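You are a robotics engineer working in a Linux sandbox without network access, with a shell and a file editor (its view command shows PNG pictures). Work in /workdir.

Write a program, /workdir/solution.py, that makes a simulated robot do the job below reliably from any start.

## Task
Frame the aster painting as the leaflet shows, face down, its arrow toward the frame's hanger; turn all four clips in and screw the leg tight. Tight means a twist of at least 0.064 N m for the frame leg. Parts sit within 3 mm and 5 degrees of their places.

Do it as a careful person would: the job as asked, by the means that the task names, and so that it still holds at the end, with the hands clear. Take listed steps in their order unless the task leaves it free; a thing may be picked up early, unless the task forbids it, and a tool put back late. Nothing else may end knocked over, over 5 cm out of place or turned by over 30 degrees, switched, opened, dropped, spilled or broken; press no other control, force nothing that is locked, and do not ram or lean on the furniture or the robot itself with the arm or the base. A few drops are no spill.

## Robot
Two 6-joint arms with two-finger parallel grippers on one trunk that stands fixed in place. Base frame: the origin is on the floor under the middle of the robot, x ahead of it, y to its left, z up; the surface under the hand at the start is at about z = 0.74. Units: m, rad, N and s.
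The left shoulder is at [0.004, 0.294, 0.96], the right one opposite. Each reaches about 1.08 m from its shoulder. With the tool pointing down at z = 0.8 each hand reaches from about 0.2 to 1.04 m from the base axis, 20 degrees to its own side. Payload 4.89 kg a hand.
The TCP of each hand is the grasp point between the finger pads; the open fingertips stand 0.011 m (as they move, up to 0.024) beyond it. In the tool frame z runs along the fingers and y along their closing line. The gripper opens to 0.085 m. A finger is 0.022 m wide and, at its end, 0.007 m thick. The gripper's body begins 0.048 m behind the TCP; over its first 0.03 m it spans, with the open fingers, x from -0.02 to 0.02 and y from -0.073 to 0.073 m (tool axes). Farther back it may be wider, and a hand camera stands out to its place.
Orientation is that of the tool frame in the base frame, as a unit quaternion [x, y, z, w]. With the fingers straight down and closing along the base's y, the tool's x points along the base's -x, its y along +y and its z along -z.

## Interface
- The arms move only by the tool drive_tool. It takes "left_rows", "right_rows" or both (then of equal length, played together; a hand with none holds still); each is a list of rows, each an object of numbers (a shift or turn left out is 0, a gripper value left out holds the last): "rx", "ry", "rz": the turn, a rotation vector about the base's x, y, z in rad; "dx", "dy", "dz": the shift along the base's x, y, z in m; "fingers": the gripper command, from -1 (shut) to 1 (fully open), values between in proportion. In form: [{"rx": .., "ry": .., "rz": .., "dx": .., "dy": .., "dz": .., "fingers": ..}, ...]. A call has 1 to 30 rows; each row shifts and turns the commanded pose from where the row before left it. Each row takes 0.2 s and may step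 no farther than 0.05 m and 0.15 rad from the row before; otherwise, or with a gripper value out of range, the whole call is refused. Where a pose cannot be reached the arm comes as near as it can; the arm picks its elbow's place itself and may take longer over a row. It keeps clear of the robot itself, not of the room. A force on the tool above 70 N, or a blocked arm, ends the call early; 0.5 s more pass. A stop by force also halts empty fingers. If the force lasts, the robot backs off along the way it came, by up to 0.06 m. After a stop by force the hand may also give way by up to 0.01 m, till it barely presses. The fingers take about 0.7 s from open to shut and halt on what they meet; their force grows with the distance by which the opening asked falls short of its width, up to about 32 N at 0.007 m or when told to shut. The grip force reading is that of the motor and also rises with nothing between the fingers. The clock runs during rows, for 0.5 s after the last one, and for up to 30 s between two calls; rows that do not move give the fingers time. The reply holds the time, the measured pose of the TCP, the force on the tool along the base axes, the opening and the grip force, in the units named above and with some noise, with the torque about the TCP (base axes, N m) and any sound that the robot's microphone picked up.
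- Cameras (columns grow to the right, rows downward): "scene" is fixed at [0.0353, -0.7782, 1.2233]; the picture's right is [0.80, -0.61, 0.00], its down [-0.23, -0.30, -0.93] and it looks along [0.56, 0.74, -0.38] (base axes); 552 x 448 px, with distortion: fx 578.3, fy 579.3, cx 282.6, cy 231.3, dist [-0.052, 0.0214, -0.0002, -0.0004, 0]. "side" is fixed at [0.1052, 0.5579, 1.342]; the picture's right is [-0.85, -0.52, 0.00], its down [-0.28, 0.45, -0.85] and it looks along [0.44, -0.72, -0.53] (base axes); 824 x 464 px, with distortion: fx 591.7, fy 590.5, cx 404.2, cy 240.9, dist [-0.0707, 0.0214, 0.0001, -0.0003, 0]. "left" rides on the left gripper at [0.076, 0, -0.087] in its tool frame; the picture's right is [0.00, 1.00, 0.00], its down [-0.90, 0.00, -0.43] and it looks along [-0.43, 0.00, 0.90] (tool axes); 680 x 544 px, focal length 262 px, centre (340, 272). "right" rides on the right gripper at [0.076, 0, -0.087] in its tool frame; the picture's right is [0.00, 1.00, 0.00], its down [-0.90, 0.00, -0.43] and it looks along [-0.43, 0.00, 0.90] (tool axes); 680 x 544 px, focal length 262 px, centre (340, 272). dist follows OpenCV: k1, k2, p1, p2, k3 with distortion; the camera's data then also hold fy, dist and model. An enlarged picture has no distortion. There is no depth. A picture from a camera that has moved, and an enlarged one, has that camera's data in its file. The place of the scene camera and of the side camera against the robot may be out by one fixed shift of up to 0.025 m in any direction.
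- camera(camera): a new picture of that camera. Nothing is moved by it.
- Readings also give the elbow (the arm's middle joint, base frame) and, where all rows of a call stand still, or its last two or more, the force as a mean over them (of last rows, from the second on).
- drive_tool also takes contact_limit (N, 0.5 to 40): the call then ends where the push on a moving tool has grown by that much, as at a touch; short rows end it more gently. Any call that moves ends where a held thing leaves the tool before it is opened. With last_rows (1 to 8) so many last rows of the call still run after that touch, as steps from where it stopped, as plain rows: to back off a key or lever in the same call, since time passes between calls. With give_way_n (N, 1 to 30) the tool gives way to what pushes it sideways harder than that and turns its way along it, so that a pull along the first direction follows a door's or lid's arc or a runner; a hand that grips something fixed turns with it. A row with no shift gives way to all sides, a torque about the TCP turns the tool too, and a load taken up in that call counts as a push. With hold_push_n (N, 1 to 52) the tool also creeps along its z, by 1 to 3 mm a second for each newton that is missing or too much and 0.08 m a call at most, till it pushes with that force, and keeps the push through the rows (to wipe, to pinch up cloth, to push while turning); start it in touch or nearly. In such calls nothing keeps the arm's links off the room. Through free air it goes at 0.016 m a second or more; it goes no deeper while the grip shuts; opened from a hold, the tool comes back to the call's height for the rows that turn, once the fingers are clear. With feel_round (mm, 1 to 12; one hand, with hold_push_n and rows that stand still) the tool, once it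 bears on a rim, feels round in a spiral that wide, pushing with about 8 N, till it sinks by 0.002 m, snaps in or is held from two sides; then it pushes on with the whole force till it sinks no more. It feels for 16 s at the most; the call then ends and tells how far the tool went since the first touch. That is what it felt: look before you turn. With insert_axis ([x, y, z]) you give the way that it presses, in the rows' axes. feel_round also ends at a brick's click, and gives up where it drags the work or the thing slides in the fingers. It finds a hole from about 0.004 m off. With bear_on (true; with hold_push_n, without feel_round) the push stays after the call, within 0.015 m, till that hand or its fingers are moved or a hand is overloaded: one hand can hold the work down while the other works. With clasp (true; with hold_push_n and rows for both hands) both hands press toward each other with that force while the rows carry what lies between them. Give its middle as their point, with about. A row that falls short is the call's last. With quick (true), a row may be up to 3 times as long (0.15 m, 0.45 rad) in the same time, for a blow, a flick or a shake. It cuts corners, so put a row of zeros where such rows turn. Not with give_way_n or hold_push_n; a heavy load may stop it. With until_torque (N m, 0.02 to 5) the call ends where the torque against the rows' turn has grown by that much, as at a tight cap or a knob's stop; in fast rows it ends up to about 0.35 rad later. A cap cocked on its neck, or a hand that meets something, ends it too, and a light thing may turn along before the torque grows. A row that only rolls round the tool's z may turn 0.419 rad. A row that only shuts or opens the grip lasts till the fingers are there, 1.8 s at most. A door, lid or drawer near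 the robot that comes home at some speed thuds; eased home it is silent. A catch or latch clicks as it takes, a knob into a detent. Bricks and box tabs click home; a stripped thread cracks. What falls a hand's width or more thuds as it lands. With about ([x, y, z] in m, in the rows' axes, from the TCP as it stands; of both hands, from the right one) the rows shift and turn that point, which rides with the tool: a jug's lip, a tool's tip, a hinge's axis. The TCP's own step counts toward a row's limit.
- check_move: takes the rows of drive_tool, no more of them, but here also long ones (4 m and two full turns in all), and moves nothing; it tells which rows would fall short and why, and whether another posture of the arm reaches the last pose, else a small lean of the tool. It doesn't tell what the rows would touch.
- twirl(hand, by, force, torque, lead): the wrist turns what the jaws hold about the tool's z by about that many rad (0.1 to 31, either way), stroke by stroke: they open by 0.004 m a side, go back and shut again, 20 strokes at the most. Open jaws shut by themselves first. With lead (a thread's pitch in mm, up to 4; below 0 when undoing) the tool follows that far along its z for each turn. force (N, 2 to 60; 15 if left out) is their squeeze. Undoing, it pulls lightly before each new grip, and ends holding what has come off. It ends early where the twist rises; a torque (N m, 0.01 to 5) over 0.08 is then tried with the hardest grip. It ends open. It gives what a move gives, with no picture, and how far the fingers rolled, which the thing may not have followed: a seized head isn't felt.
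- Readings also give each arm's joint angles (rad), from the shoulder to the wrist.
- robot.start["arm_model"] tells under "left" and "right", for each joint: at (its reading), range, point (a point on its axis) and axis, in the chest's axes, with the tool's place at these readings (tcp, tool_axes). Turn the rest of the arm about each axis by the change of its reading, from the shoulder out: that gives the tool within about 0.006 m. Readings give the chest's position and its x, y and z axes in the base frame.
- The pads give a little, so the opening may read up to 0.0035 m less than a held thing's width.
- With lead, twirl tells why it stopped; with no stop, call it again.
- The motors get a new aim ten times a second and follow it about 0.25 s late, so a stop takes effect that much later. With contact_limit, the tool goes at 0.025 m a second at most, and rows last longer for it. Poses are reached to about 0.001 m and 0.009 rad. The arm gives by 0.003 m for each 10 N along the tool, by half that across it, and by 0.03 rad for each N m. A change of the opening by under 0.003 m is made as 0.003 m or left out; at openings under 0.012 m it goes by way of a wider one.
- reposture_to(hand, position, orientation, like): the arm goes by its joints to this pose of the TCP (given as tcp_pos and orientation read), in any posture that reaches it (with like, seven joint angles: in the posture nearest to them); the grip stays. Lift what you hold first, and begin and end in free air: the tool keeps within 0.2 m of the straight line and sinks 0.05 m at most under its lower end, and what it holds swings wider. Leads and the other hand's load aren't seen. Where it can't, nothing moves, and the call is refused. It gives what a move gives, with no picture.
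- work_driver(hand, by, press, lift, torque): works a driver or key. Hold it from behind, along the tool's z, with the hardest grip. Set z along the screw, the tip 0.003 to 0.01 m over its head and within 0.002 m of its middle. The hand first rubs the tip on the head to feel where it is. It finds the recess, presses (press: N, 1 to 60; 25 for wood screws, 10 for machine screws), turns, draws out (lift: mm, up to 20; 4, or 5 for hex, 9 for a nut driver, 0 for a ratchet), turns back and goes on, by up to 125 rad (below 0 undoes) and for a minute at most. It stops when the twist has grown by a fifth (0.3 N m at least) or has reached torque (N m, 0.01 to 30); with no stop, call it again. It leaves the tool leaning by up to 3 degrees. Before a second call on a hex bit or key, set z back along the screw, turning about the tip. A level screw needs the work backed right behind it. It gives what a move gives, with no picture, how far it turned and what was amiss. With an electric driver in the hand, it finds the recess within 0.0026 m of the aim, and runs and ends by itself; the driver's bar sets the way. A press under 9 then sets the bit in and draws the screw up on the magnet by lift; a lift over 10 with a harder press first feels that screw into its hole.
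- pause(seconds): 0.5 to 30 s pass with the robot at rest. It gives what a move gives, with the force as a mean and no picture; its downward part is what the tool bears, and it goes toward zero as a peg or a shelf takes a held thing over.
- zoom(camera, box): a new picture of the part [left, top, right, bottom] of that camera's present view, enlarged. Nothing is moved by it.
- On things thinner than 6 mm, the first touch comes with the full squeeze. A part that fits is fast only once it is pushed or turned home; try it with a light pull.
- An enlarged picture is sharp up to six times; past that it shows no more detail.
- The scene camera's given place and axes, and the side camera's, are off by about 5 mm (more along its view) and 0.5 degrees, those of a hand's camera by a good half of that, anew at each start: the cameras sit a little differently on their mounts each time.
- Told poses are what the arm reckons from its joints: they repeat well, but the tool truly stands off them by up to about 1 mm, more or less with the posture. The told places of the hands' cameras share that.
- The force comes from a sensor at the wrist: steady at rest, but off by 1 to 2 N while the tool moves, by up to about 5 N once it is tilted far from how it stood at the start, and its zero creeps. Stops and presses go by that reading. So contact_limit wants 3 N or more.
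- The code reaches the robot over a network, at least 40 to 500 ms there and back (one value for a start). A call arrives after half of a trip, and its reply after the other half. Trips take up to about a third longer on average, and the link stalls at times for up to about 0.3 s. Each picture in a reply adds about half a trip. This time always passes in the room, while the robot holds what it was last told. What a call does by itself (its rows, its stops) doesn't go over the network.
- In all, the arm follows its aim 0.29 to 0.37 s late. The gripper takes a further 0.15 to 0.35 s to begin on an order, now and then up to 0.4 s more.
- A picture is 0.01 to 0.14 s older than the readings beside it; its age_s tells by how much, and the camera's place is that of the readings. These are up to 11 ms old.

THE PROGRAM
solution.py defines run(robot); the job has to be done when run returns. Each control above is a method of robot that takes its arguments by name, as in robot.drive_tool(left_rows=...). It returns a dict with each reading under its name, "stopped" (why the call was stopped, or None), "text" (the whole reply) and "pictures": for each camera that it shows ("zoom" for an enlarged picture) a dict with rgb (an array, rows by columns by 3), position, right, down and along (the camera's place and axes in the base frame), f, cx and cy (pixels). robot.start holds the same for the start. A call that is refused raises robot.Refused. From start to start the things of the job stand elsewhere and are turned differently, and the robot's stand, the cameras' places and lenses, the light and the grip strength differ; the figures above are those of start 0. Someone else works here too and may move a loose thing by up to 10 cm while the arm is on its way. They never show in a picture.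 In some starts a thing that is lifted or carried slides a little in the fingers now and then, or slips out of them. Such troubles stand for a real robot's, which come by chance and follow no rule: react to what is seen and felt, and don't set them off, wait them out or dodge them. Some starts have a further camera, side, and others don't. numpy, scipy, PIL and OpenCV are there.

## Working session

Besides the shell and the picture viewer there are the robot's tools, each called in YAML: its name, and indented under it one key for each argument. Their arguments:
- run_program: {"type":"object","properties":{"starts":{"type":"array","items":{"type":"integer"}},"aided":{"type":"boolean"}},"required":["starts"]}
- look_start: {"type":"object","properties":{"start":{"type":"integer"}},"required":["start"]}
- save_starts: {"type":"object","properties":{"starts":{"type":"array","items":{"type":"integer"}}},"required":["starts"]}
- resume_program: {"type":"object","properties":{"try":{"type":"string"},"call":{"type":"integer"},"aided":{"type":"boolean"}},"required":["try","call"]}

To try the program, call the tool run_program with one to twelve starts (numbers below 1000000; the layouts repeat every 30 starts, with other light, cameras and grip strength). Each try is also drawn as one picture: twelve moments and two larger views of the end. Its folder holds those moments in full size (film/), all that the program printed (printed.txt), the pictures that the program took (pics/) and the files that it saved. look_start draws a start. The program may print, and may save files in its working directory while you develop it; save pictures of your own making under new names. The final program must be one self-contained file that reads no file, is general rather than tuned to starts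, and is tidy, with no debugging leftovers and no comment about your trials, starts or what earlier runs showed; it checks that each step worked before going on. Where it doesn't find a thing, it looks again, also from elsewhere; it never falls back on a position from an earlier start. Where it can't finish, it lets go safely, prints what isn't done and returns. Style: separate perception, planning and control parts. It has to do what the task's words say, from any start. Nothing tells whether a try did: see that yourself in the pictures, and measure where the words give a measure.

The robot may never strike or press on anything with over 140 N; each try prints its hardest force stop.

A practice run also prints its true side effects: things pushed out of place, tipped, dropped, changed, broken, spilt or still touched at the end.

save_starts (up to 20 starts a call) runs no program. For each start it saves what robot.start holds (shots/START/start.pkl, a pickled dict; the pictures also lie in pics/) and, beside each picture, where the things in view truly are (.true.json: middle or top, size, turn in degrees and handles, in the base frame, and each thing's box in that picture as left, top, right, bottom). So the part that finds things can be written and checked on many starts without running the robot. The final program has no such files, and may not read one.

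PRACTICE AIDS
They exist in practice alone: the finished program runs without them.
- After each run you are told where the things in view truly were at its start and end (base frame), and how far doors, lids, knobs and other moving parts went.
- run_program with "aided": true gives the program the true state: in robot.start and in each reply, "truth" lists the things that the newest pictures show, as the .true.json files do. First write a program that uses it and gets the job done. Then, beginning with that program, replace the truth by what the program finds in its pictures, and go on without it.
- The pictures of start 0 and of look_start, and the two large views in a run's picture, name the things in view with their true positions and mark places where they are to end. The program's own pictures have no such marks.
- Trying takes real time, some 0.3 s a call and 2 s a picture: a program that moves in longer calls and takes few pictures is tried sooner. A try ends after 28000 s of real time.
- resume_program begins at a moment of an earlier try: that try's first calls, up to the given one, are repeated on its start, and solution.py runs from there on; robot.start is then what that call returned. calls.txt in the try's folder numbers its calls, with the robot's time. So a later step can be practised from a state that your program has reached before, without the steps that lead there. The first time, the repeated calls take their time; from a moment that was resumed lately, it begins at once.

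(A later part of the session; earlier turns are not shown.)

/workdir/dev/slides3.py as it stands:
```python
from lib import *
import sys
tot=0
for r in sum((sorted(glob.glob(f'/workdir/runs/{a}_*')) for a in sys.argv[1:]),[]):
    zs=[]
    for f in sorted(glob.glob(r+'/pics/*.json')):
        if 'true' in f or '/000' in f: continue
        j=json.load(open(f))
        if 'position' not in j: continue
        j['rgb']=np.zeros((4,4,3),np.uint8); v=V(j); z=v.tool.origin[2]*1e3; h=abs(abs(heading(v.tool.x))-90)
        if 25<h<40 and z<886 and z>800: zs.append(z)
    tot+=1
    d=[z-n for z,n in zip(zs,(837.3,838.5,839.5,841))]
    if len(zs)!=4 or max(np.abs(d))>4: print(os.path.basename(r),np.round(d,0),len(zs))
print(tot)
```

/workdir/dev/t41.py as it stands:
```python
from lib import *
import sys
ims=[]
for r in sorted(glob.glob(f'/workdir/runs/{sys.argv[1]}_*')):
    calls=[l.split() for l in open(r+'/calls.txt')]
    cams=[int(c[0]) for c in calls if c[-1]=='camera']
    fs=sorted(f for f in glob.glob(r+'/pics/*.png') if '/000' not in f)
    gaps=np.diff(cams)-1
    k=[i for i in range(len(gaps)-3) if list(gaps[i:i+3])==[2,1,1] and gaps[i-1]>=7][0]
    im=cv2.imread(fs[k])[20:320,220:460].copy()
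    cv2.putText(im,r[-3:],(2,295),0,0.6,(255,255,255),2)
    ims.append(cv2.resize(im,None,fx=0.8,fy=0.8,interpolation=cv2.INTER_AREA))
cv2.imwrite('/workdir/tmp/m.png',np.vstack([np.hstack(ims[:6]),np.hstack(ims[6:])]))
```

View /workdir/tmp/m.png

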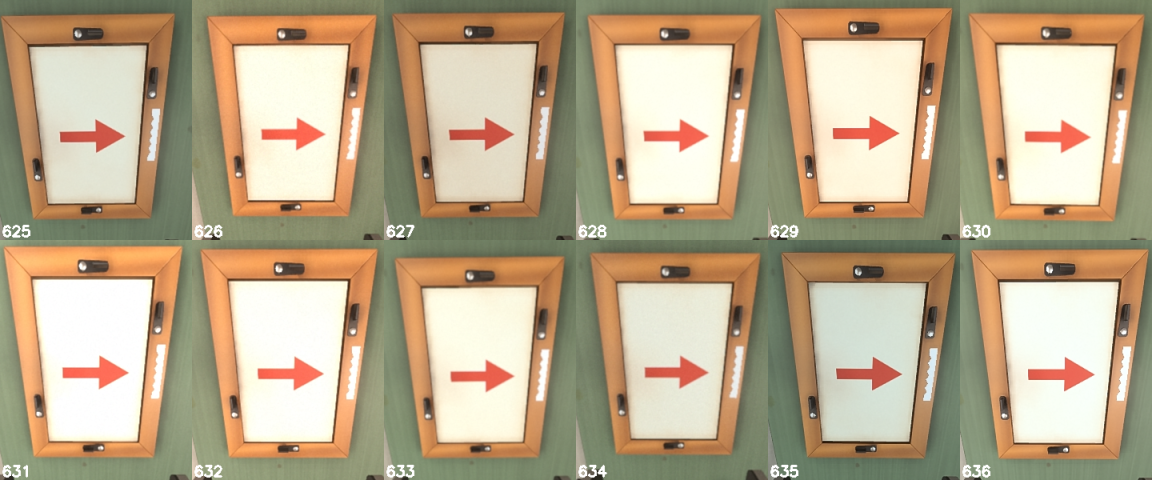

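```bash
cd /workdir && cmp solution.py tmp/solution_052.py && echo same; sed -i 's/(837.3,838.5,839.5,841)/(827.8,835.5,837.5,839)/; s/>4: print/>3.5: print/' dev/slides3.py
```

```text
same
```

run_program:
  starts: [637,638,639,640,641,642,643,644,645,646,647,648]

```text
start 637: the program ran to its end; ended at 719 s after 256 calls; force stops 0; side effects: none; picture: runs/053_start637/film.png
truly, at the start (base frame, m): acrylic pane middle [0.395, -0.225, 0.799], turned -90.0 degrees; window mount middle [0.53, 0.255, 0.799], turned -90.0 degrees; aster painting middle [0.53, -0.225, 0.799], turned -90.0 degrees; frame backboard middle [0.391, 0.255, 0.799], turned -90.0 degrees; frame leg middle [0.36, -0.055, 0.788], turned -90.0 degrees; picture frame leaflet middle [0.784, -0.068, 0.873], turned -78.0 degrees; right turn clip middle [0.498, -0.068, 0.767], turned to 0.0 degrees (shut 0.0, open 90.0); left turn clip middle [0.502, 0.098, 0.767], turned to 0.0 degrees (shut 0.0, open 90.0); far turn clip middle [0.558, 0.047, 0.767], turned to 0.0 degrees (shut 0.0, open 90.0); near turn clip middle [0.442, -0.033, 0.767], turned to 0.0 degrees (shut 0.0, open 90.0); picture frame middle [0.5, 0.015, 0.757], turned -90.0 degrees; picture frame drawing board middle [0.47, 0.015, 0.75], turned -90.0 degrees
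truly, at the end (base frame, m): acrylic pane middle [0.496, 0.011, 0.755], turned -91.0 degrees; window mount middle [0.496, 0.011, 0.757], turned -91.0 degrees; aster painting middle [0.496, 0.011, 0.759], turned -91.0 degrees; frame backboard middle [0.496, 0.012, 0.764], turned -91.0 degrees; frame leg middle [0.522, 0.011, 0.797], turned -92.0 degrees; right turn clip middle [0.503, -0.061, 0.767], turned to 90.5 degrees (shut 0.0, open 90.0); left turn clip middle [0.489, 0.084, 0.767], turned to 90.1 degrees (shut 0.0, open 90.0); near turn clip middle [0.448, -0.026, 0.767], turned to 90.5 degrees (shut 0.0, open 90.0); far turn clip middle [0.544, 0.052, 0.767], turned to 90.2 degrees (shut 0.0, open 90.0)
truly, parts that move: right turn clip turns from 0 (shut) to 90 (open) degrees: 0 at the start, 0 to 90.5 on the way, 90.5 at the end; left turn clip turns from 0 (shut) to 90 (open) degrees: 0 at the start, 0 to 90.3 on the way, 90.1 at the end; far turn clip turns from 0 (shut) to 90 (open) degrees: 0 at the start, 0 to 90.2 on the way, 90.2 at the end; near turn clip turns from 0 (shut) to 90 (open) degrees: 0 at the start, 0 to 90.5 on the way, 90.5 at the end
The leg has taken a twist of 0.12 N m.
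The painting is framed, the clips are turned in and the leg is tight.

start 638: the program ran to its end; ended at 696 s after 254 calls; force stops 0; side effects: none; picture: runs/053_start638/film.png
truly, at the start (base frame, m): acrylic pane middle [0.395, -0.225, 0.799], turned -90.0 degrees; window mount middle [0.53, 0.255, 0.799], turned -90.0 degrees; aster painting middle [0.53, -0.225, 0.799], turned -90.0 degrees; frame backboard middle [0.391, 0.255, 0.799], turned -90.0 degrees; frame leg middle [0.36, -0.055, 0.788], turned -90.0 degrees; left turn clip middle [0.502, 0.098, 0.767], turned to 0.0 degrees (shut 0.0, open 90.0); right turn clip middle [0.498, -0.068, 0.767], turned to 0.0 degrees (shut 0.0, open 90.0); far turn clip middle [0.558, 0.047, 0.767], turned to 0.0 degrees (shut 0.0, open 90.0); near turn clip middle [0.442, -0.033, 0.767], turned to 0.0 degrees (shut 0.0, open 90.0); picture frame middle [0.5, 0.015, 0.757], turned -90.0 degrees; picture frame drawing board middle [0.47, 0.015, 0.75], turned -90.0 degrees; picture frame leaflet middle [0.79, 0.076, 0.873], turned -76.0 degrees
truly, at the end (base frame, m): acrylic pane middle [0.502, 0.017, 0.755], turned -91.0 degrees; window mount middle [0.501, 0.017, 0.757], turned -91.0 degrees; aster painting middle [0.502, 0.018, 0.759], turned -91.0 degrees; frame backboard middle [0.502, 0.018, 0.764], turned -91.0 degrees; frame leg middle [0.528, 0.017, 0.797], turned -91.0 degrees; left turn clip middle [0.495, 0.089, 0.767], turned to 89.8 degrees (shut 0.0, open 90.0); right turn clip middle [0.509, -0.056, 0.767], turned to 89.8 degrees (shut 0.0, open 90.0); far turn clip middle [0.55, 0.058, 0.767], turned to 90.0 degrees (shut 0.0, open 90.0); near turn clip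 middle [0.454, -0.02, 0.767], turned to 89.6 degrees (shut 0.0, open 90.0)
truly, parts that move: left turn clip turns from 0 (shut) to 90 (open) degrees: 0 at the start, 0 to 89.8 on the way, 89.8 at the end; right turn clip turns from 0 (shut) to 90 (open) degrees: 0 at the start, 0 to 89.8 on the way, 89.8 at the end; far turn clip turns from 0 (shut) to 90 (open) degrees: 0 at the start, 0 to 90 on the way, 90 at the end; near turn clip turns from 0 (shut) to 90 (open) degrees: 0 at the start, 0 to 89.6 on the way, 89.6 at the end
The leg has taken a twist of 0.12 N m.
The painting is framed, the clips are turned in and the leg is tight.

start 639: the program ran to its end; ended at 657 s after 256 calls; force stops 0; side effects: none; picture: runs/053_start639/film.png
truly, at the start (base frame, m): acrylic pane middle [0.295, -0.225, 0.799], turned -90.0 degrees; window mount middle [0.43, 0.255, 0.799], turned -90.0 degrees; aster painting middle [0.43, -0.225, 0.799], turned -90.0 degrees; frame backboard middle [0.291, 0.255, 0.799], turned -90.0 degrees; frame leg middle [0.26, -0.055, 0.788], turned -90.0 degrees; picture frame leaflet middle [0.681, 0.052, 0.873], turned -85.0 degrees; left turn clip middle [0.402, 0.098, 0.767], turned to 0.0 degrees (shut 0.0, open 90.0); far turn clip middle [0.458, 0.047, 0.767], turned to 0.0 degrees (shut 0.0, open 90.0); picture frame middle [0.4, 0.015, 0.757], turned -90.0 degrees; picture frame drawing board middle [0.37, 0.015, 0.75], turned -90.0 degrees; right turn clip middle [0.398, -0.068, 0.767], turned to 0.0 degrees (shut 0.0, open 90.0); near turn clip middle [0.342, -0.033, 0.767], turned to 0.0 degrees (shut 0.0, open 90.0)
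truly, at the end (base frame, m): acrylic pane middle [0.403, 0.014, 0.755], turned -90.0 degrees; window mount middle [0.403, 0.014, 0.757], turned -90.0 degrees; aster painting middle [0.403, 0.015, 0.759], turned -90.0 degrees; frame backboard middle [0.403, 0.015, 0.764], turned -90.0 degrees; frame leg middle [0.429, 0.015, 0.797], turned -90.0 degrees; right turn clip middle [0.411, -0.058, 0.767], turned to 89.7 degrees (shut 0.0, open 90.0); left turn clip middle [0.395, 0.087, 0.767], turned to 90.5 degrees (shut 0.0, open 90.0); near turn clip middle [0.356, -0.024, 0.767], turned to 89.4 degrees (shut 0.0, open 90.0); far turn clip middle [0.45, 0.057, 0.767], turned to 90.4 degrees (shut 0.0, open 90.0)
truly, parts that move: left turn clip turns from 0 (shut) to 90 (open) degrees: 0 at the start, 0 to 90.5 on the way, 90.5 at the end; far turn clip turns from 0 (shut) to 90 (open) degrees: 0 at the start, 0 to 90.4 on the way, 90.4 at the end; right turn clip turns from 0 (shut) to 90 (open) degrees: 0 at the start, 0 to 89.7 on the way, 89.7 at the end; near turn clip turns from 0 (shut) to 90 (open) degrees: 0 at the start, 0 to 89.4 on the way, 89.4 at the end
The leg has taken a twist of 0.12 N m.
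The painting is framed, the clips are turned in and the leg is tight.

start 640: the program ran to its end; ended at 688 s after 257 calls; force stops 0; side effects: none; picture: runs/053_start640/film.png
truly, at the start (base frame, m): acrylic pane middle [0.345, -0.325, 0.799], turned -90.0 degrees; window mount middle [0.48, 0.155, 0.799], turned -90.0 degrees; aster painting middle [0.48, -0.325, 0.799], turned -90.0 degrees; frame backboard middle [0.341, 0.155, 0.799], turned -90.0 degrees; frame leg middle [0.31, -0.155, 0.788], turned -90.0 degrees; picture frame leaflet middle [0.731, -0.086, 0.873], turned -90.0 degrees; far turn clip middle [0.508, -0.053, 0.767], turned to 0.0 degrees (shut 0.0, open 90.0); left turn clip middle [0.452, -0.002, 0.767], turned to 0.0 degrees (shut 0.0, open 90.0); picture frame middle [0.45, -0.085, 0.757], turned -90.0 degrees; picture frame drawing board middle [0.42, -0.085, 0.75], turned -90.0 degrees; right turn clip middle [0.448, -0.168, 0.767], turned to 0.0 degrees (shut 0.0, open 90.0); near turn clip middle [0.392, -0.133, 0.767], turned to 0.0 degrees (shut 0.0, open 90.0)
truly, at the end (base frame, m): acrylic pane middle [0.451, -0.079, 0.755], turned -90.0 degrees; window mount middle [0.45, -0.079, 0.757], turned -90.0 degrees; aster painting middle [0.45, -0.079, 0.759], turned -90.0 degrees; frame backboard middle [0.45, -0.079, 0.764], turned -90.0 degrees; frame leg middle [0.476, -0.079, 0.797], turned -90.0 degrees; left turn clip middle [0.442, -0.007, 0.767], turned to 90.0 degrees (shut 0.0, open 90.0); right turn clip middle [0.459, -0.152, 0.767], turned to 89.8 degrees (shut 0.0, open 90.0); near turn clip middle [0.403, -0.118, 0.767], turned to 90.2 degrees (shut 0.0, open 90.0);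 far turn clip middle [0.498, -0.037, 0.767], turned to 90.8 degrees (shut 0.0, open 90.0)
truly, parts that move: far turn clip turns from 0 (shut) to 90 (open) degrees: 0 at the start, 0 to 90.8 on the way, 90.8 at the end; left turn clip turns from 0 (shut) to 90 (open) degrees: 0 at the start, 0 to 90 on the way, 90 at the end; right turn clip turns from 0 (shut) to 90 (open) degrees: 0 at the start, 0 to 89.8 on the way, 89.8 at the end; near turn clip turns from 0 (shut) to 90 (open) degrees: 0 at the start, 0 to 90.2 on the way, 90.2 at the end
The leg has taken a twist of 0.12 N m.
The painting is framed, the clips are turned in and the leg is tight.

start 641: the program ran to its end; ended at 702 s after 254 calls; force stops 0; side effects: none; picture: runs/053_start641/film.png
truly, at the start (base frame, m): acrylic pane middle [0.395, -0.125, 0.799], turned -90.0 degrees; window mount middle [0.53, 0.355, 0.799], turned -90.0 degrees; aster painting middle [0.53, -0.125, 0.799], turned -90.0 degrees; frame backboard middle [0.391, 0.355, 0.799], turned -90.0 degrees; frame leg middle [0.36, 0.045, 0.788], turned -90.0 degrees; right turn clip middle [0.498, 0.032, 0.767], turned to 0.0 degrees (shut 0.0, open 90.0); left turn clip middle [0.502, 0.198, 0.767], turned to 0.0 degrees (shut 0.0, open 90.0); near turn clip middle [0.442, 0.067, 0.767], turned to 0.0 degrees (shut 0.0, open 90.0); far turn clip middle [0.558, 0.147, 0.767], turned to 0.0 degrees (shut 0.0, open 90.0); picture frame middle [0.5, 0.115, 0.757], turned -90.0 degrees; picture frame leaflet middle [0.78, 0.174, 0.873], turned -83.0 degrees; picture frame drawing board middle [0.47, 0.115, 0.75], turned -90.0 degrees
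truly, at the end (base frame, m): acrylic pane middle [0.494, 0.102, 0.755], turned -92.0 degrees; window mount middle [0.494, 0.102, 0.757], turned -92.0 degrees; aster painting middle [0.494, 0.102, 0.759], turned -92.0 degrees; frame backboard middle [0.494, 0.103, 0.764], turned -92.0 degrees; frame leg middle [0.52, 0.102, 0.797], turned -93.0 degrees; right turn clip middle [0.499, 0.03, 0.767], turned to 89.3 degrees (shut 0.0, open 90.0); left turn clip middle [0.488, 0.175, 0.767], turned to 90.0 degrees (shut 0.0, open 90.0); near turn clip middle [0.445, 0.066, 0.767], turned to 90.3 degrees (shut 0.0, open 90.0); far turn clip middle [0.542, 0.143, 0.767], turned to 89.8 degrees (shut 0.0, open 90.0)
truly, parts that move: right turn clip turns from 0 (shut) to 90 (open) degrees: 0 at the start, 0 to 89.3 on the way, 89.3 at the end; left turn clip turns from 0 (shut) to 90 (open) degrees: 0 at the start, 0 to 90.1 on the way, 90 at the end; near turn clip turns from 0 (shut) to 90 (open) degrees: 0 at the start, 0 to 90.3 on the way, 90.3 at the end; far turn clip turns from 0 (shut) to 90 (open) degrees: 0 at the start, 0 to 89.8 on the way, 89.8 at the end
The leg has taken a twist of 0.12 N m.
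The painting is framed, the clips are turned in and the leg is tight.

start 642: the program ran to its end; ended at 643 s after 257 calls; force stops 0; side effects: none; picture: runs/053_start642/film.png
truly, at the start (base frame, m): acrylic pane middle [0.295, -0.175, 0.799], turned -90.0 degrees; window mount middle [0.43, 0.305, 0.799], turned -90.0 degrees; aster painting middle [0.43, -0.175, 0.799], turned -90.0 degrees; frame backboard middle [0.291, 0.305, 0.799], turned -90.0 degrees; frame leg middle [0.26, -0.005, 0.788], turned -90.0 degrees; right turn clip middle [0.398, -0.018, 0.767], turned to 0.0 degrees (shut 0.0, open 90.0); picture frame leaflet middle [0.68, 0.116, 0.873], turned -101.0 degrees; far turn clip middle [0.458, 0.097, 0.767], turned to 0.0 degrees (shut 0.0, open 90.0); picture frame middle [0.4, 0.065, 0.757], turned -90.0 degrees; near turn clip middle [0.342, 0.017, 0.767], turned to 0.0 degrees (shut 0.0, open 90.0); picture frame drawing board middle [0.37, 0.065, 0.75], turned -90.0 degrees; light switch rocker middle [0.986, 0.4, 1.143], turned to 7.0 degrees (shut -7.0, open 7.0); left turn clip middle [0.402, 0.148, 0.767], turned to 0.0 degrees (shut 0.0, open 90.0)
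truly, at the end (base frame, m): acrylic pane middle [0.399, 0.063, 0.755], turned -90.0 degrees; window mount middle [0.398, 0.064, 0.757], turned -90.0 degrees; aster painting middle [0.398, 0.063, 0.759], turned -90.0 degrees; frame backboard middle [0.398, 0.063, 0.764], turned -90.0 degrees; frame leg middle [0.424, 0.063, 0.797], turned -92.0 degrees; left turn clip middle [0.39, 0.135, 0.767], turned to 90.0 degrees (shut 0.0, open 90.0); right turn clip middle [0.407, -0.01, 0.767], turned to 91.4 degrees (shut 0.0, open 90.0); far turn clip middle [0.446, 0.105, 0.767], turned to 89.7 degrees (shut 0.0, open 90.0); near turn clip middle [0.351, 0.025, 0.767], turned to 90.0 degrees (shut 0.0, open 90.0)
truly, parts that move: right turn clip turns from 0 (shut) to 90 (open) degrees: 0 at the start, 0 to 91.4 on the way, 91.4 at the end; far turn clip turns from 0 (shut) to 90 (open) degrees: 0 at the start, 0 to 89.7 on the way, 89.7 at the end; near turn clip turns from 0 (shut) to 90 (open) degrees: 0 at the start, 0 to 90 on the way, 90 at the end; light switch rocker turns from -7 (shut) to 7 (open) degrees: 7 at the start, 7 to 7 on the way, 7 at the end; left turn clip turns from 0 (shut) to 90 (open) degrees: 0 at the start, 0 to 90 on the way, 90 at the end
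The leg has taken a twist of 0.12 N m.
The painting is framed, the clips are turned in and the leg is tight.

start 643: the program ran to its end; ended at 645 s after 258 calls; force stops 0; side effects: none; picture: runs/053_start643/film.png
truly, at the start (base frame, m): acrylic pane middle [0.345, -0.225, 0.799], turned -90.0 degrees; window mount middle [0.48, 0.255, 0.799], turned -90.0 degrees; aster painting middle [0.48, -0.225, 0.799], turned -90.0 degrees; frame backboard middle [0.341, 0.255, 0.799], turned -90.0 degrees; frame leg middle [0.31, -0.055, 0.788], turned -90.0 degrees; picture frame leaflet middle [0.699, 0.122, 0.873], turned -91.0 degrees; left turn clip middle [0.452, 0.098, 0.767], turned to 0.0 degrees (shut 0.0, open 90.0); far turn clip middle [0.508, 0.047, 0.767], turned to 0.0 degrees (shut 0.0, open 90.0); right turn clip middle [0.448, -0.068, 0.767], turned to 0.0 degrees (shut 0.0, open 90.0); picture frame middle [0.45, 0.015, 0.757], turned -90.0 degrees; picture frame drawing board middle [0.42, 0.015, 0.75], turned -90.0 degrees; near turn clip middle [0.392, -0.033, 0.767], turned to 0.0 degrees (shut 0.0, open 90.0)
truly, at the end (base frame, m): acrylic pane middle [0.452, 0.017, 0.755], turned -90.0 degrees; window mount middle [0.451, 0.016, 0.757], turned -90.0 degrees; aster painting middle [0.452, 0.017, 0.759], turned -90.0 degrees; frame backboard middle [0.451, 0.017, 0.764], turned -90.0 degrees; frame leg middle [0.477, 0.017, 0.797], turned -90.0 degrees; left turn clip middle [0.444, 0.089, 0.767], turned to 89.9 degrees (shut 0.0, open 90.0); right turn clip middle [0.459, -0.056, 0.767], turned to 89.5 degrees (shut 0.0, open 90.0); near turn clip middle [0.404, -0.022, 0.767], turned to 89.8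 degrees (shut 0.0, open 90.0); far turn clip middle [0.499, 0.058, 0.767], turned to 89.8 degrees (shut 0.0, open 90.0); picture frame leaflet middle [0.699, 0.122, 0.873], turned -91.0 degrees
truly, parts that move: left turn clip turns from 0 (shut) to 90 (open) degrees: 0 at the start, 0 to 89.9 on the way, 89.9 at the end; far turn clip turns from 0 (shut) to 90 (open) degrees: 0 at the start, 0 to 89.8 on the way, 89.8 at the end; right turn clip turns from 0 (shut) to 90 (open) degrees: 0 at the start, 0 to 89.5 on the way, 89.5 at the end; near turn clip turns from 0 (shut) to 90 (open) degrees: 0 at the start, 0 to 89.8 on the way, 89.8 at the end
The leg has taken a twist of 0.12 N m.
The painting is framed, the clips are turned in and the leg is tight.

start 644: the program ran to its end; ended at 716 s after 257 calls; force stops 0; side effects: none; picture: runs/053_start644/film.png
truly, at the start (base frame, m): acrylic pane middle [0.345, -0.325, 0.799], turned -90.0 degrees; window mount middle [0.48, 0.155, 0.799], turned -90.0 degrees; aster painting middle [0.48, -0.325, 0.799], turned -90.0 degrees; frame backboard middle [0.341, 0.155, 0.799], turned -90.0 degrees; frame leg middle [0.31, -0.155, 0.788], turned -90.0 degrees; far turn clip middle [0.508, -0.053, 0.767], turned to 0.0 degrees (shut 0.0, open 90.0); picture frame leaflet middle [0.734, -0.173, 0.873], turned -95.0 degrees; left turn clip middle [0.452, -0.002, 0.767], turned to 0.0 degrees (shut 0.0, open 90.0); picture frame middle [0.45, -0.085, 0.757], turned -90.0 degrees; picture frame drawing board middle [0.42, -0.085, 0.75], turned -90.0 degrees; right turn clip middle [0.448, -0.168, 0.767], turned to 0.0 degrees (shut 0.0, open 90.0); near turn clip middle [0.392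, -0.133, 0.767], turned to 0.0 degrees (shut 0.0, open 90.0)
truly, at the end (base frame, m): acrylic pane middle [0.451, -0.081, 0.755], turned -91.0 degrees; window mount middle [0.451, -0.082, 0.757], turned -91.0 degrees; aster painting middle [0.451, -0.081, 0.759], turned -91.0 degrees; frame backboard middle [0.451, -0.081, 0.764], turned -92.0 degrees; frame leg middle [0.477, -0.082, 0.797], turned -92.0 degrees; left turn clip middle [0.444, -0.009, 0.767], turned to 90.3 degrees (shut 0.0, open 90.0); right turn clip middle [0.458, -0.154, 0.767], turned to 90.5 degrees (shut 0.0, open 90.0); near turn clip middle [0.403, -0.118, 0.767], turned to 90.0 degrees (shut 0.0, open 90.0); far turn clip middle [0.499, -0.04, 0.767], turned to 89.9 degrees (shut 0.0, open 90.0)
truly, parts that move: far turn clip turns from 0 (shut) to 90 (open) degrees: 0 at the start, 0 to 89.9 on the way, 89.9 at the end; left turn clip turns from 0 (shut) to 90 (open) degrees: 0 at the start, 0 to 90.3 on the way, 90.3 at the end; right turn clip turns from 0 (shut) to 90 (open) degrees: 0 at the start, 0 to 90.5 on the way, 90.5 at the end; near turn clip turns from 0 (shut) to 90 (open) degrees: 0 at the start, 0 to 90 on the way, 90 at the end
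The leg has taken a twist of 0.12 N m.
The painting is framed, the clips are turned in and the leg is tight.

start 645: the program ran to its end; ended at 664 s after 256 calls; force stops 0; side effects: none; picture: runs/053_start645/film.png
truly, at the start (base frame, m): acrylic pane middle [0.295, -0.175, 0.799], turned -90.0 degrees; window mount middle [0.43, 0.305, 0.799], turned -90.0 degrees; aster painting middle [0.43, -0.175, 0.799], turned -90.0 degrees; frame backboard middle [0.291, 0.305, 0.799], turned -90.0 degrees; frame leg middle [0.26, -0.005, 0.788], turned -90.0 degrees; right turn clip middle [0.398, -0.018, 0.767], turned to 0.0 degrees (shut 0.0, open 90.0); picture frame leaflet middle [0.688, 0.095, 0.873], turned -97.0 degrees; far turn clip middle [0.458, 0.097, 0.767], turned to 0.0 degrees (shut 0.0, open 90.0); left turn clip middle [0.402, 0.148, 0.767], turned to 0.0 degrees (shut 0.0, open 90.0); near turn clip middle [0.342, 0.017, 0.767], turned to 0.0 degrees (shut 0.0, open 90.0); picture frame middle [0.4, 0.065, 0.757], turned -90.0 degrees; picture frame drawing board middle [0.37, 0.065, 0.75], turned -90.0 degrees
truly, at the end (base frame, m): acrylic pane middle [0.393, 0.067, 0.755], turned -91.0 degrees; window mount middle [0.392, 0.067, 0.757], turned -91.0 degrees; aster painting middle [0.392, 0.067, 0.759], turned -91.0 degrees; frame backboard middle [0.393, 0.067, 0.764], turned -91.0 degrees; frame leg middle [0.419, 0.067, 0.797], turned -94.0 degrees; left turn clip middle [0.385, 0.139, 0.767], turned to 90.1 degrees (shut 0.0, open 90.0); right turn clip middle [0.4, -0.006, 0.767], turned to 91.9 degrees (shut 0.0, open 90.0); near turn clip middle [0.344, 0.029, 0.767], turned to 90.0 degrees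 (shut 0.0, open 90.0); far turn clip middle [0.44, 0.108, 0.767], turned to 89.8 degrees (shut 0.0, open 90.0)
truly, parts that move: right turn clip turns from 0 (shut) to 90 (open) degrees: 0 at the start, 0 to 92 on the way, 91.9 at the end; far turn clip turns from 0 (shut) to 90 (open) degrees: 0 at the start, 0 to 89.8 on the way, 89.8 at the end; left turn clip turns from 0 (shut) to 90 (open) degrees: 0 at the start, 0 to 90.2 on the way, 90.1 at the end; near turn clip turns from 0 (shut) to 90 (open) degrees: 0 at the start, 0 to 90 on the way, 90 at the end
The leg has taken a twist of 0.12 N m.
The painting is framed, the clips are turned in and the leg is tight.

start 646: the program ran to its end; ended at 669 s after 256 calls; force stops 0; side effects: none; picture: runs/053_start646/film.png
truly, at the start (base frame, m): acrylic pane middle [0.295, -0.175, 0.799], turned -90.0 degrees; window mount middle [0.43, 0.305, 0.799], turned -90.0 degrees; aster painting middle [0.43, -0.175, 0.799], turned -90.0 degrees; frame backboard middle [0.291, 0.305, 0.799], turned -90.0 degrees; frame leg middle [0.26, -0.005, 0.788], turned -90.0 degrees; picture frame leaflet middle [0.693, 0.04, 0.873], turned -92.0 degrees; right turn clip middle [0.398, -0.018, 0.767], turned to 0.0 degrees (shut 0.0, open 90.0); left turn clip middle [0.402, 0.148, 0.767], turned to 0.0 degrees (shut 0.0, open 90.0); far turn clip middle [0.458, 0.097, 0.767], turned to 0.0 degrees (shut 0.0, open 90.0); near turn clip middle [0.342, 0.017, 0.767], turned to 0.0 degrees (shut 0.0, open 90.0); picture frame middle [0.4, 0.065, 0.757], turned -90.0 degrees
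truly, at the end (base frame, m): acrylic pane middle [0.399, 0.062, 0.755], turned -91.0 degrees; window mount middle [0.398, 0.061, 0.757], turned -91.0 degrees; aster painting middle [0.399, 0.061, 0.759], turned -91.0 degrees; frame backboard middle [0.399, 0.062, 0.764], turned -91.0 degrees; frame leg middle [0.425, 0.061, 0.797], turned -90.0 degrees; right turn clip middle [0.406, -0.011, 0.767], turned to 89.5 degrees (shut 0.0, open 90.0); left turn clip middle [0.391, 0.134, 0.767], turned to 90.5 degrees (shut 0.0, open 90.0); near turn clip middle [0.351, 0.024, 0.767], turned to 89.8 degrees (shut 0.0, open 90.0); far turn clip middle [0.446, 0.103, 0.767], turned to 89.6 degrees (shut 0.0, open 90.0)
truly, parts that move: right turn clip turns from 0 (shut) to 90 (open) degrees: 0 at the start, 0 to 89.5 on the way, 89.5 at the end; left turn clip turns from 0 (shut) to 90 (open) degrees: 0 at the start, 0 to 90.5 on the way, 90.5 at the end; far turn clip turns from 0 (shut) to 90 (open) degrees: 0 at the start, 0 to 89.6 on the way, 89.6 at the end; near turn clip turns from 0 (shut) to 90 (open) degrees: 0 at the start, 0 to 89.8 on the way, 89.8 at the end
The leg has taken a twist of 0.12 N m.
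The painting is framed, the clips are turned in and the leg is tight.

start 647: the program ran to its end; ended at 507 s after 210 calls; force stops 0; side effects: none; picture: runs/053_start647/film.png
truly, at the start (base frame, m): acrylic pane middle [0.345, -0.225, 0.799], turned -90.0 degrees; window mount middle [0.48, 0.255, 0.799], turned -90.0 degrees; aster painting middle [0.48, -0.225, 0.799], turned -90.0 degrees; frame backboard middle [0.341, 0.255, 0.799], turned -90.0 degrees; frame leg middle [0.31, -0.055, 0.788], turned -90.0 degrees; picture frame leaflet middle [0.719, -0.052, 0.873], turned -86.0 degrees; right turn clip middle [0.448, -0.068, 0.767], turned to 0.0 degrees (shut 0.0, open 90.0); near turn clip middle [0.392, -0.033, 0.767], turned to 0.0 degrees (shut 0.0, open 90.0); picture frame middle [0.45, 0.015, 0.757], turned -90.0 degrees; far turn clip middle [0.508, 0.047, 0.767], turned to 0.0 degrees (shut 0.0, open 90.0); picture frame drawing board middle [0.42, 0.015, 0.75], turned -90.0 degrees; left turn clip middle [0.452, 0.098, 0.767], turned to 0.0 degrees (shut 0.0, open 90.0)
truly, at the end (base frame, m): acrylic pane middle [0.45, 0.018, 0.755], turned -90.0 degrees; window mount middle [0.425, 0.255, 0.755], turned -90.0 degrees; aster painting middle [0.48, -0.225, 0.799], turned -90.0 degrees; frame backboard middle [0.34, 0.255, 0.799], turned -90.0 degrees; frame leg middle [0.31, -0.055, 0.788], turned -90.0 degrees; left turn clip middle [0.452, 0.101, 0.767], turned to 0.0 degrees (shut 0.0, open 90.0); right turn clip middle [0.448, -0.065, 0.767], turned to 0.0 degrees (shut 0.0, open 90.0); near turn clip middle [0.392, -0.031, 0.767], turned to 0.0 degrees (shut 0.0, open 90.0); far turn clip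 middle [0.508, 0.049, 0.767], turned to 0.0 degrees (shut 0.0, open 90.0)
truly, parts that move: right turn clip turns from 0 (shut) to 90 (open) degrees: 0 at the start, 0 to 0 on the way, 0 at the end; near turn clip turns from 0 (shut) to 90 (open) degrees: 0 at the start, 0 to 0 on the way, 0 at the end; far turn clip turns from 0 (shut) to 90 (open) degrees: 0 at the start, 0 to 0 on the way, 0 at the end; left turn clip turns from 0 (shut) to 90 (open) degrees: 0 at the start, 0 to 0 on the way, 0 at the end
The mount has slipped.
Stopped: the mount can't be brought into the frame. Not done: laying in the mount, laying in the painting, laying in the backboard, turning the clips in, screwing the leg on.

start 648: the program ran to its end; ended at 643 s after 256 calls; force stops 0; side effects: none; picture: runs/053_start648/film.png
truly, at the start (base frame, m): acrylic pane middle [0.295, -0.275, 0.799], turned -90.0 degrees; window mount middle [0.43, 0.205, 0.799], turned -90.0 degrees; aster painting middle [0.43, -0.275, 0.799], turned -90.0 degrees; frame backboard middle [0.291, 0.205, 0.799], turned -90.0 degrees; frame leg middle [0.26, -0.105, 0.788], turned -90.0 degrees; picture frame leaflet middle [0.681, -0.089, 0.873], turned -85.0 degrees; left turn clip middle [0.402, 0.048, 0.767], turned to 0.0 degrees (shut 0.0, open 90.0); far turn clip middle [0.458, -0.003, 0.767], turned to 0.0 degrees (shut 0.0, open 90.0); picture frame middle [0.4, -0.035, 0.757], turned -90.0 degrees; right turn clip middle [0.398, -0.118, 0.767], turned to 0.0 degrees (shut 0.0, open 90.0); picture frame drawing board middle [0.37, -0.035, 0.75], turned -90.0 degrees
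truly, at the end (base frame, m): acrylic pane middle [0.399, -0.035, 0.755], turned -90.0 degrees; window mount middle [0.398, -0.035, 0.757], turned -91.0 degrees; aster painting middle [0.399, -0.035, 0.759], turned -91.0 degrees; frame backboard middle [0.399, -0.035, 0.764], turned -91.0 degrees; frame leg middle [0.425, -0.035, 0.797], turned -92.0 degrees; left turn clip middle [0.391, 0.037, 0.767], turned to 90.0 degrees (shut 0.0, open 90.0); right turn clip middle [0.406, -0.108, 0.767], turned to 89.7 degrees (shut 0.0, open 90.0); far turn clip middle [0.446, 0.007, 0.767], turned to 89.8 degrees (shut 0.0, open 90.0); near turn clip middle [0.351, -0.073, 0.767], turned to 90.1 degrees (shut 0.0, open 90.0)
truly, parts that move: left turn clip turns from 0 (shut) to 90 (open) degrees: 0 at the start, 0 to 90 on the way, 90 at the end; far turn clip turns from 0 (shut) to 90 (open) degrees: 0 at the start, 0 to 89.8 on the way, 89.8 at the end; right turn clip turns from 0 (shut) to 90 (open) degrees: 0 at the start, 0 to 89.7 on the way, 89.7 at the end; near turn clip turns from 0 (shut) to 90 (open) degrees: 0 at the start, 0 to 90.2 on the way, 90.1 at the end
The leg has taken a twist of 0.12 N m.
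The painting is framed, the clips are turned in and the leg is tight.
```

```bash
cd /workdir; ls runs/053_start647; cat runs/053_start647/printed.txt; tail -30 runs/053_start647/calls.txt; cmp solution.py tmp/solution_052.py && echo same
```

```text
calls.txt
film
film.png
pics
printed.txt
solution.py
The mount has slipped.
Stopped: the mount can't be brought into the frame. Not done: laying in the mount, laying in the painting, laying in the backboard, turning the clips in, screwing the leg on.
181 441.7 s drive_tool
182 442.1 s camera
183 445.0 s drive_tool
184 445.4 s camera
185 449.7 s drive_tool
186 450.1 s camera
187 452.8 s drive_tool
188 453.3 s camera
189 457.5 s drive_tool
190 459.9 s drive_tool
191 460.3 s camera
192 464.6 s drive_tool
193 465.0 s camera
194 467.7 s drive_tool
195 468.0 s camera
196 476.0 s drive_tool
197 476.4 s camera
198 479.4 s drive_tool
199 479.8 s camera
200 484.2 s drive_tool
201 484.6 s camera
202 489.1 s drive_tool
203 492.0 s drive_tool
204 492.4 s camera
205 496.9 s drive_tool
206 497.3 s camera
207 501.8 s drive_tool
208 502.1 s camera
209 504.7 s drive_tool
210 507.1 s drive_tool
same
```

View /workdir/runs/053_start647/film.png

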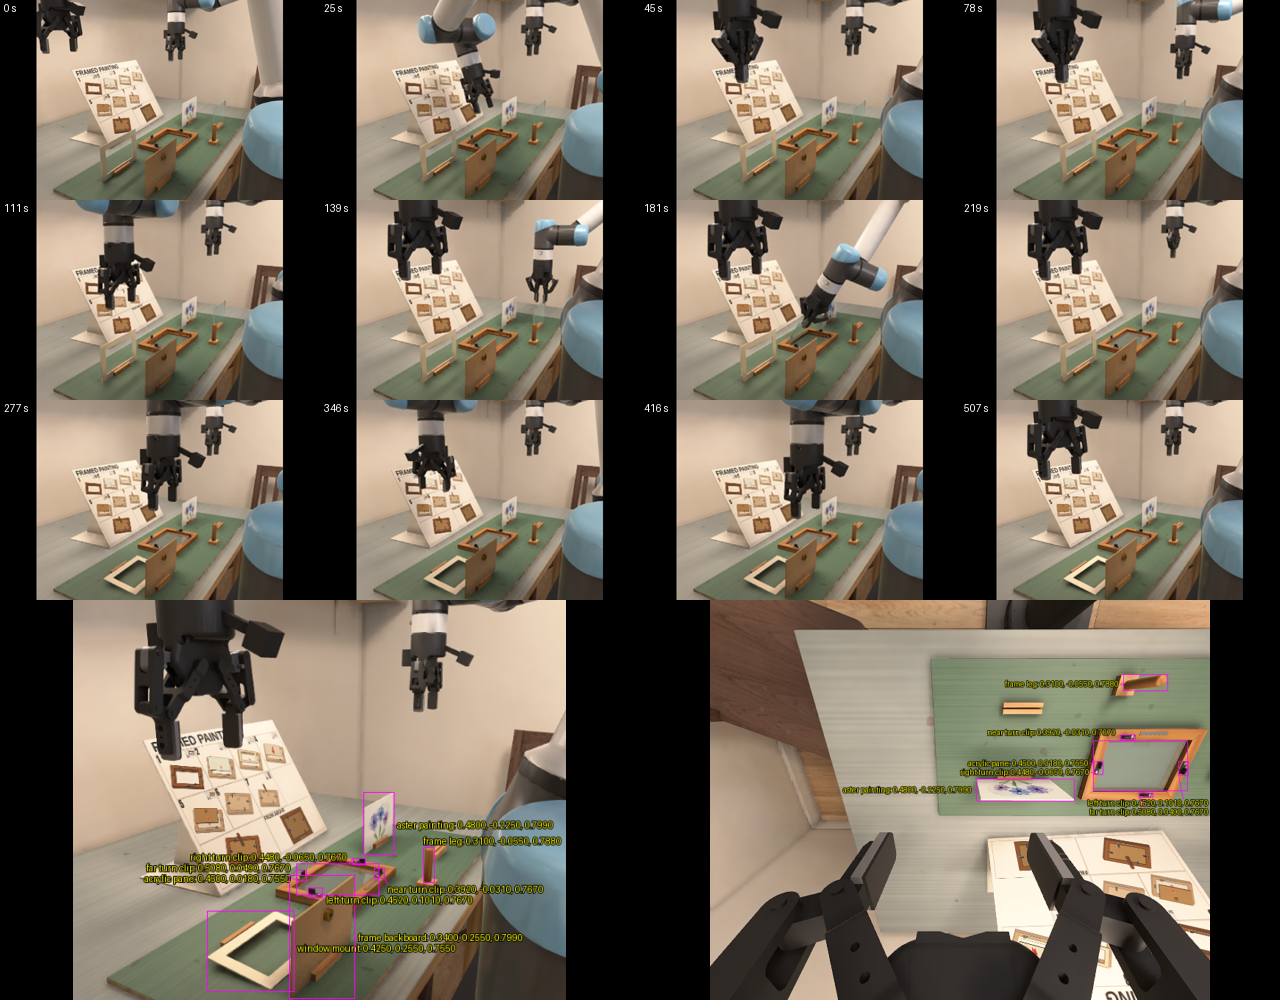

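```bash
cd /workdir; sed -n 70,135p runs/053_start647/calls.txt | tr '\n' ';'; ls runs/053_start647/pics | grep png | tr '\n' ' '; wc -l src/*
```

```text
70 169.2 s drive_tool;71 169.6 s camera;72 171.7 s drive_tool;73 175.3 s drive_tool;74 177.4 s drive_tool;75 177.8 s camera;76 181.5 s drive_tool;77 183.1 s drive_tool;78 189.8 s drive_tool;79 191.5 s drive_tool;80 194.1 s drive_tool;81 194.5 s camera;82 198.4 s drive_tool;83 203.3 s drive_tool;84 205.0 s drive_tool;85 207.4 s drive_tool;86 212.3 s drive_tool;87 213.9 s drive_tool;88 218.6 s drive_tool;89 222.6 s drive_tool;90 223.0 s camera;91 227.3 s drive_tool;92 227.7 s camera;93 232.9 s drive_tool;94 236.4 s drive_tool;95 238.1 s drive_tool;96 239.9 s drive_tool;97 242.0 s drive_tool;98 244.0 s drive_tool;99 244.4 s camera;100 248.7 s drive_tool;101 249.1 s camera;102 253.6 s drive_tool;103 254.0 s camera;104 258.6 s drive_tool;105 261.9 s drive_tool;106 262.3 s camera;107 266.5 s drive_tool;108 266.9 s camera;109 269.5 s drive_tool;110 270.0 s camera;111 274.3 s drive_tool;112 276.7 s drive_tool;113 277.1 s camera;114 281.4 s drive_tool;115 281.8 s camera;116 284.4 s drive_tool;117 284.8 s camera;118 294.4 s drive_tool;119 294.8 s camera;120 297.7 s drive_tool;121 298.1 s camera;122 302.6 s drive_tool;123 303.0 s camera;124 307.6 s drive_tool;125 310.5 s drive_tool;126 310.9 s camera;127 315.5 s drive_tool;128 315.8 s camera;129 320.3 s drive_tool;130 320.7 s camera;131 323.7 s drive_tool;132 324.1 s camera;133 328.5 s drive_tool;134 328.9 s camera;135 331.6 s drive_tool;000_left.png 000_right.png 000_scene.png 000_side.png 002_left.png 005_right.png 010_left.png 013_left.png 015_left.png 018_left.png 021_left.png 029_right.png 032_right.png 034_right.png 037_right.png 039_right.png 046_right.png 048_right.png 051_right.png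 055_left.png 058_left.png 060_left.png 063_left.png 065_left.png 069_right.png 071_right.png 074_right.png 076_right.png 085_right.png 091_right.png 096_right.png 104_right.png 115_left.png 117_left.png 125_left.png 128_left.png 130_left.png 134_right.png 136_right.png 138_right.png 142_left.png 144_left.png 146_left.png 149_left.png 151_left.png 153_left.png 157_right.png 159_right.png 161_right.png 163_right.png 166_right.png 168_right.png 171_left.png 173_left.png 176_left.png 178_left.png 180_left.png 182_left.png 186_right.png 188_right.png 190_right.png 192_right.png 195_right.png 197_right.png 200_left.png 202_left.png 204_left.png 207_left.png 209_left.png 211_left.png 214_right.png 216_right.png 219_right.png 221_right.png 223_right.png 225_right.png 228_left.png 230_left.png 233_left.png 235_left.png 237_left.png 239_left.png 243_right.png 245_right.png 247_right.png   138 src/00_head.py
  479 src/10_perception.py
  189 src/20_planning.py
  159 src/30_control.py
  430 src/40_job.py
 1395 total
```

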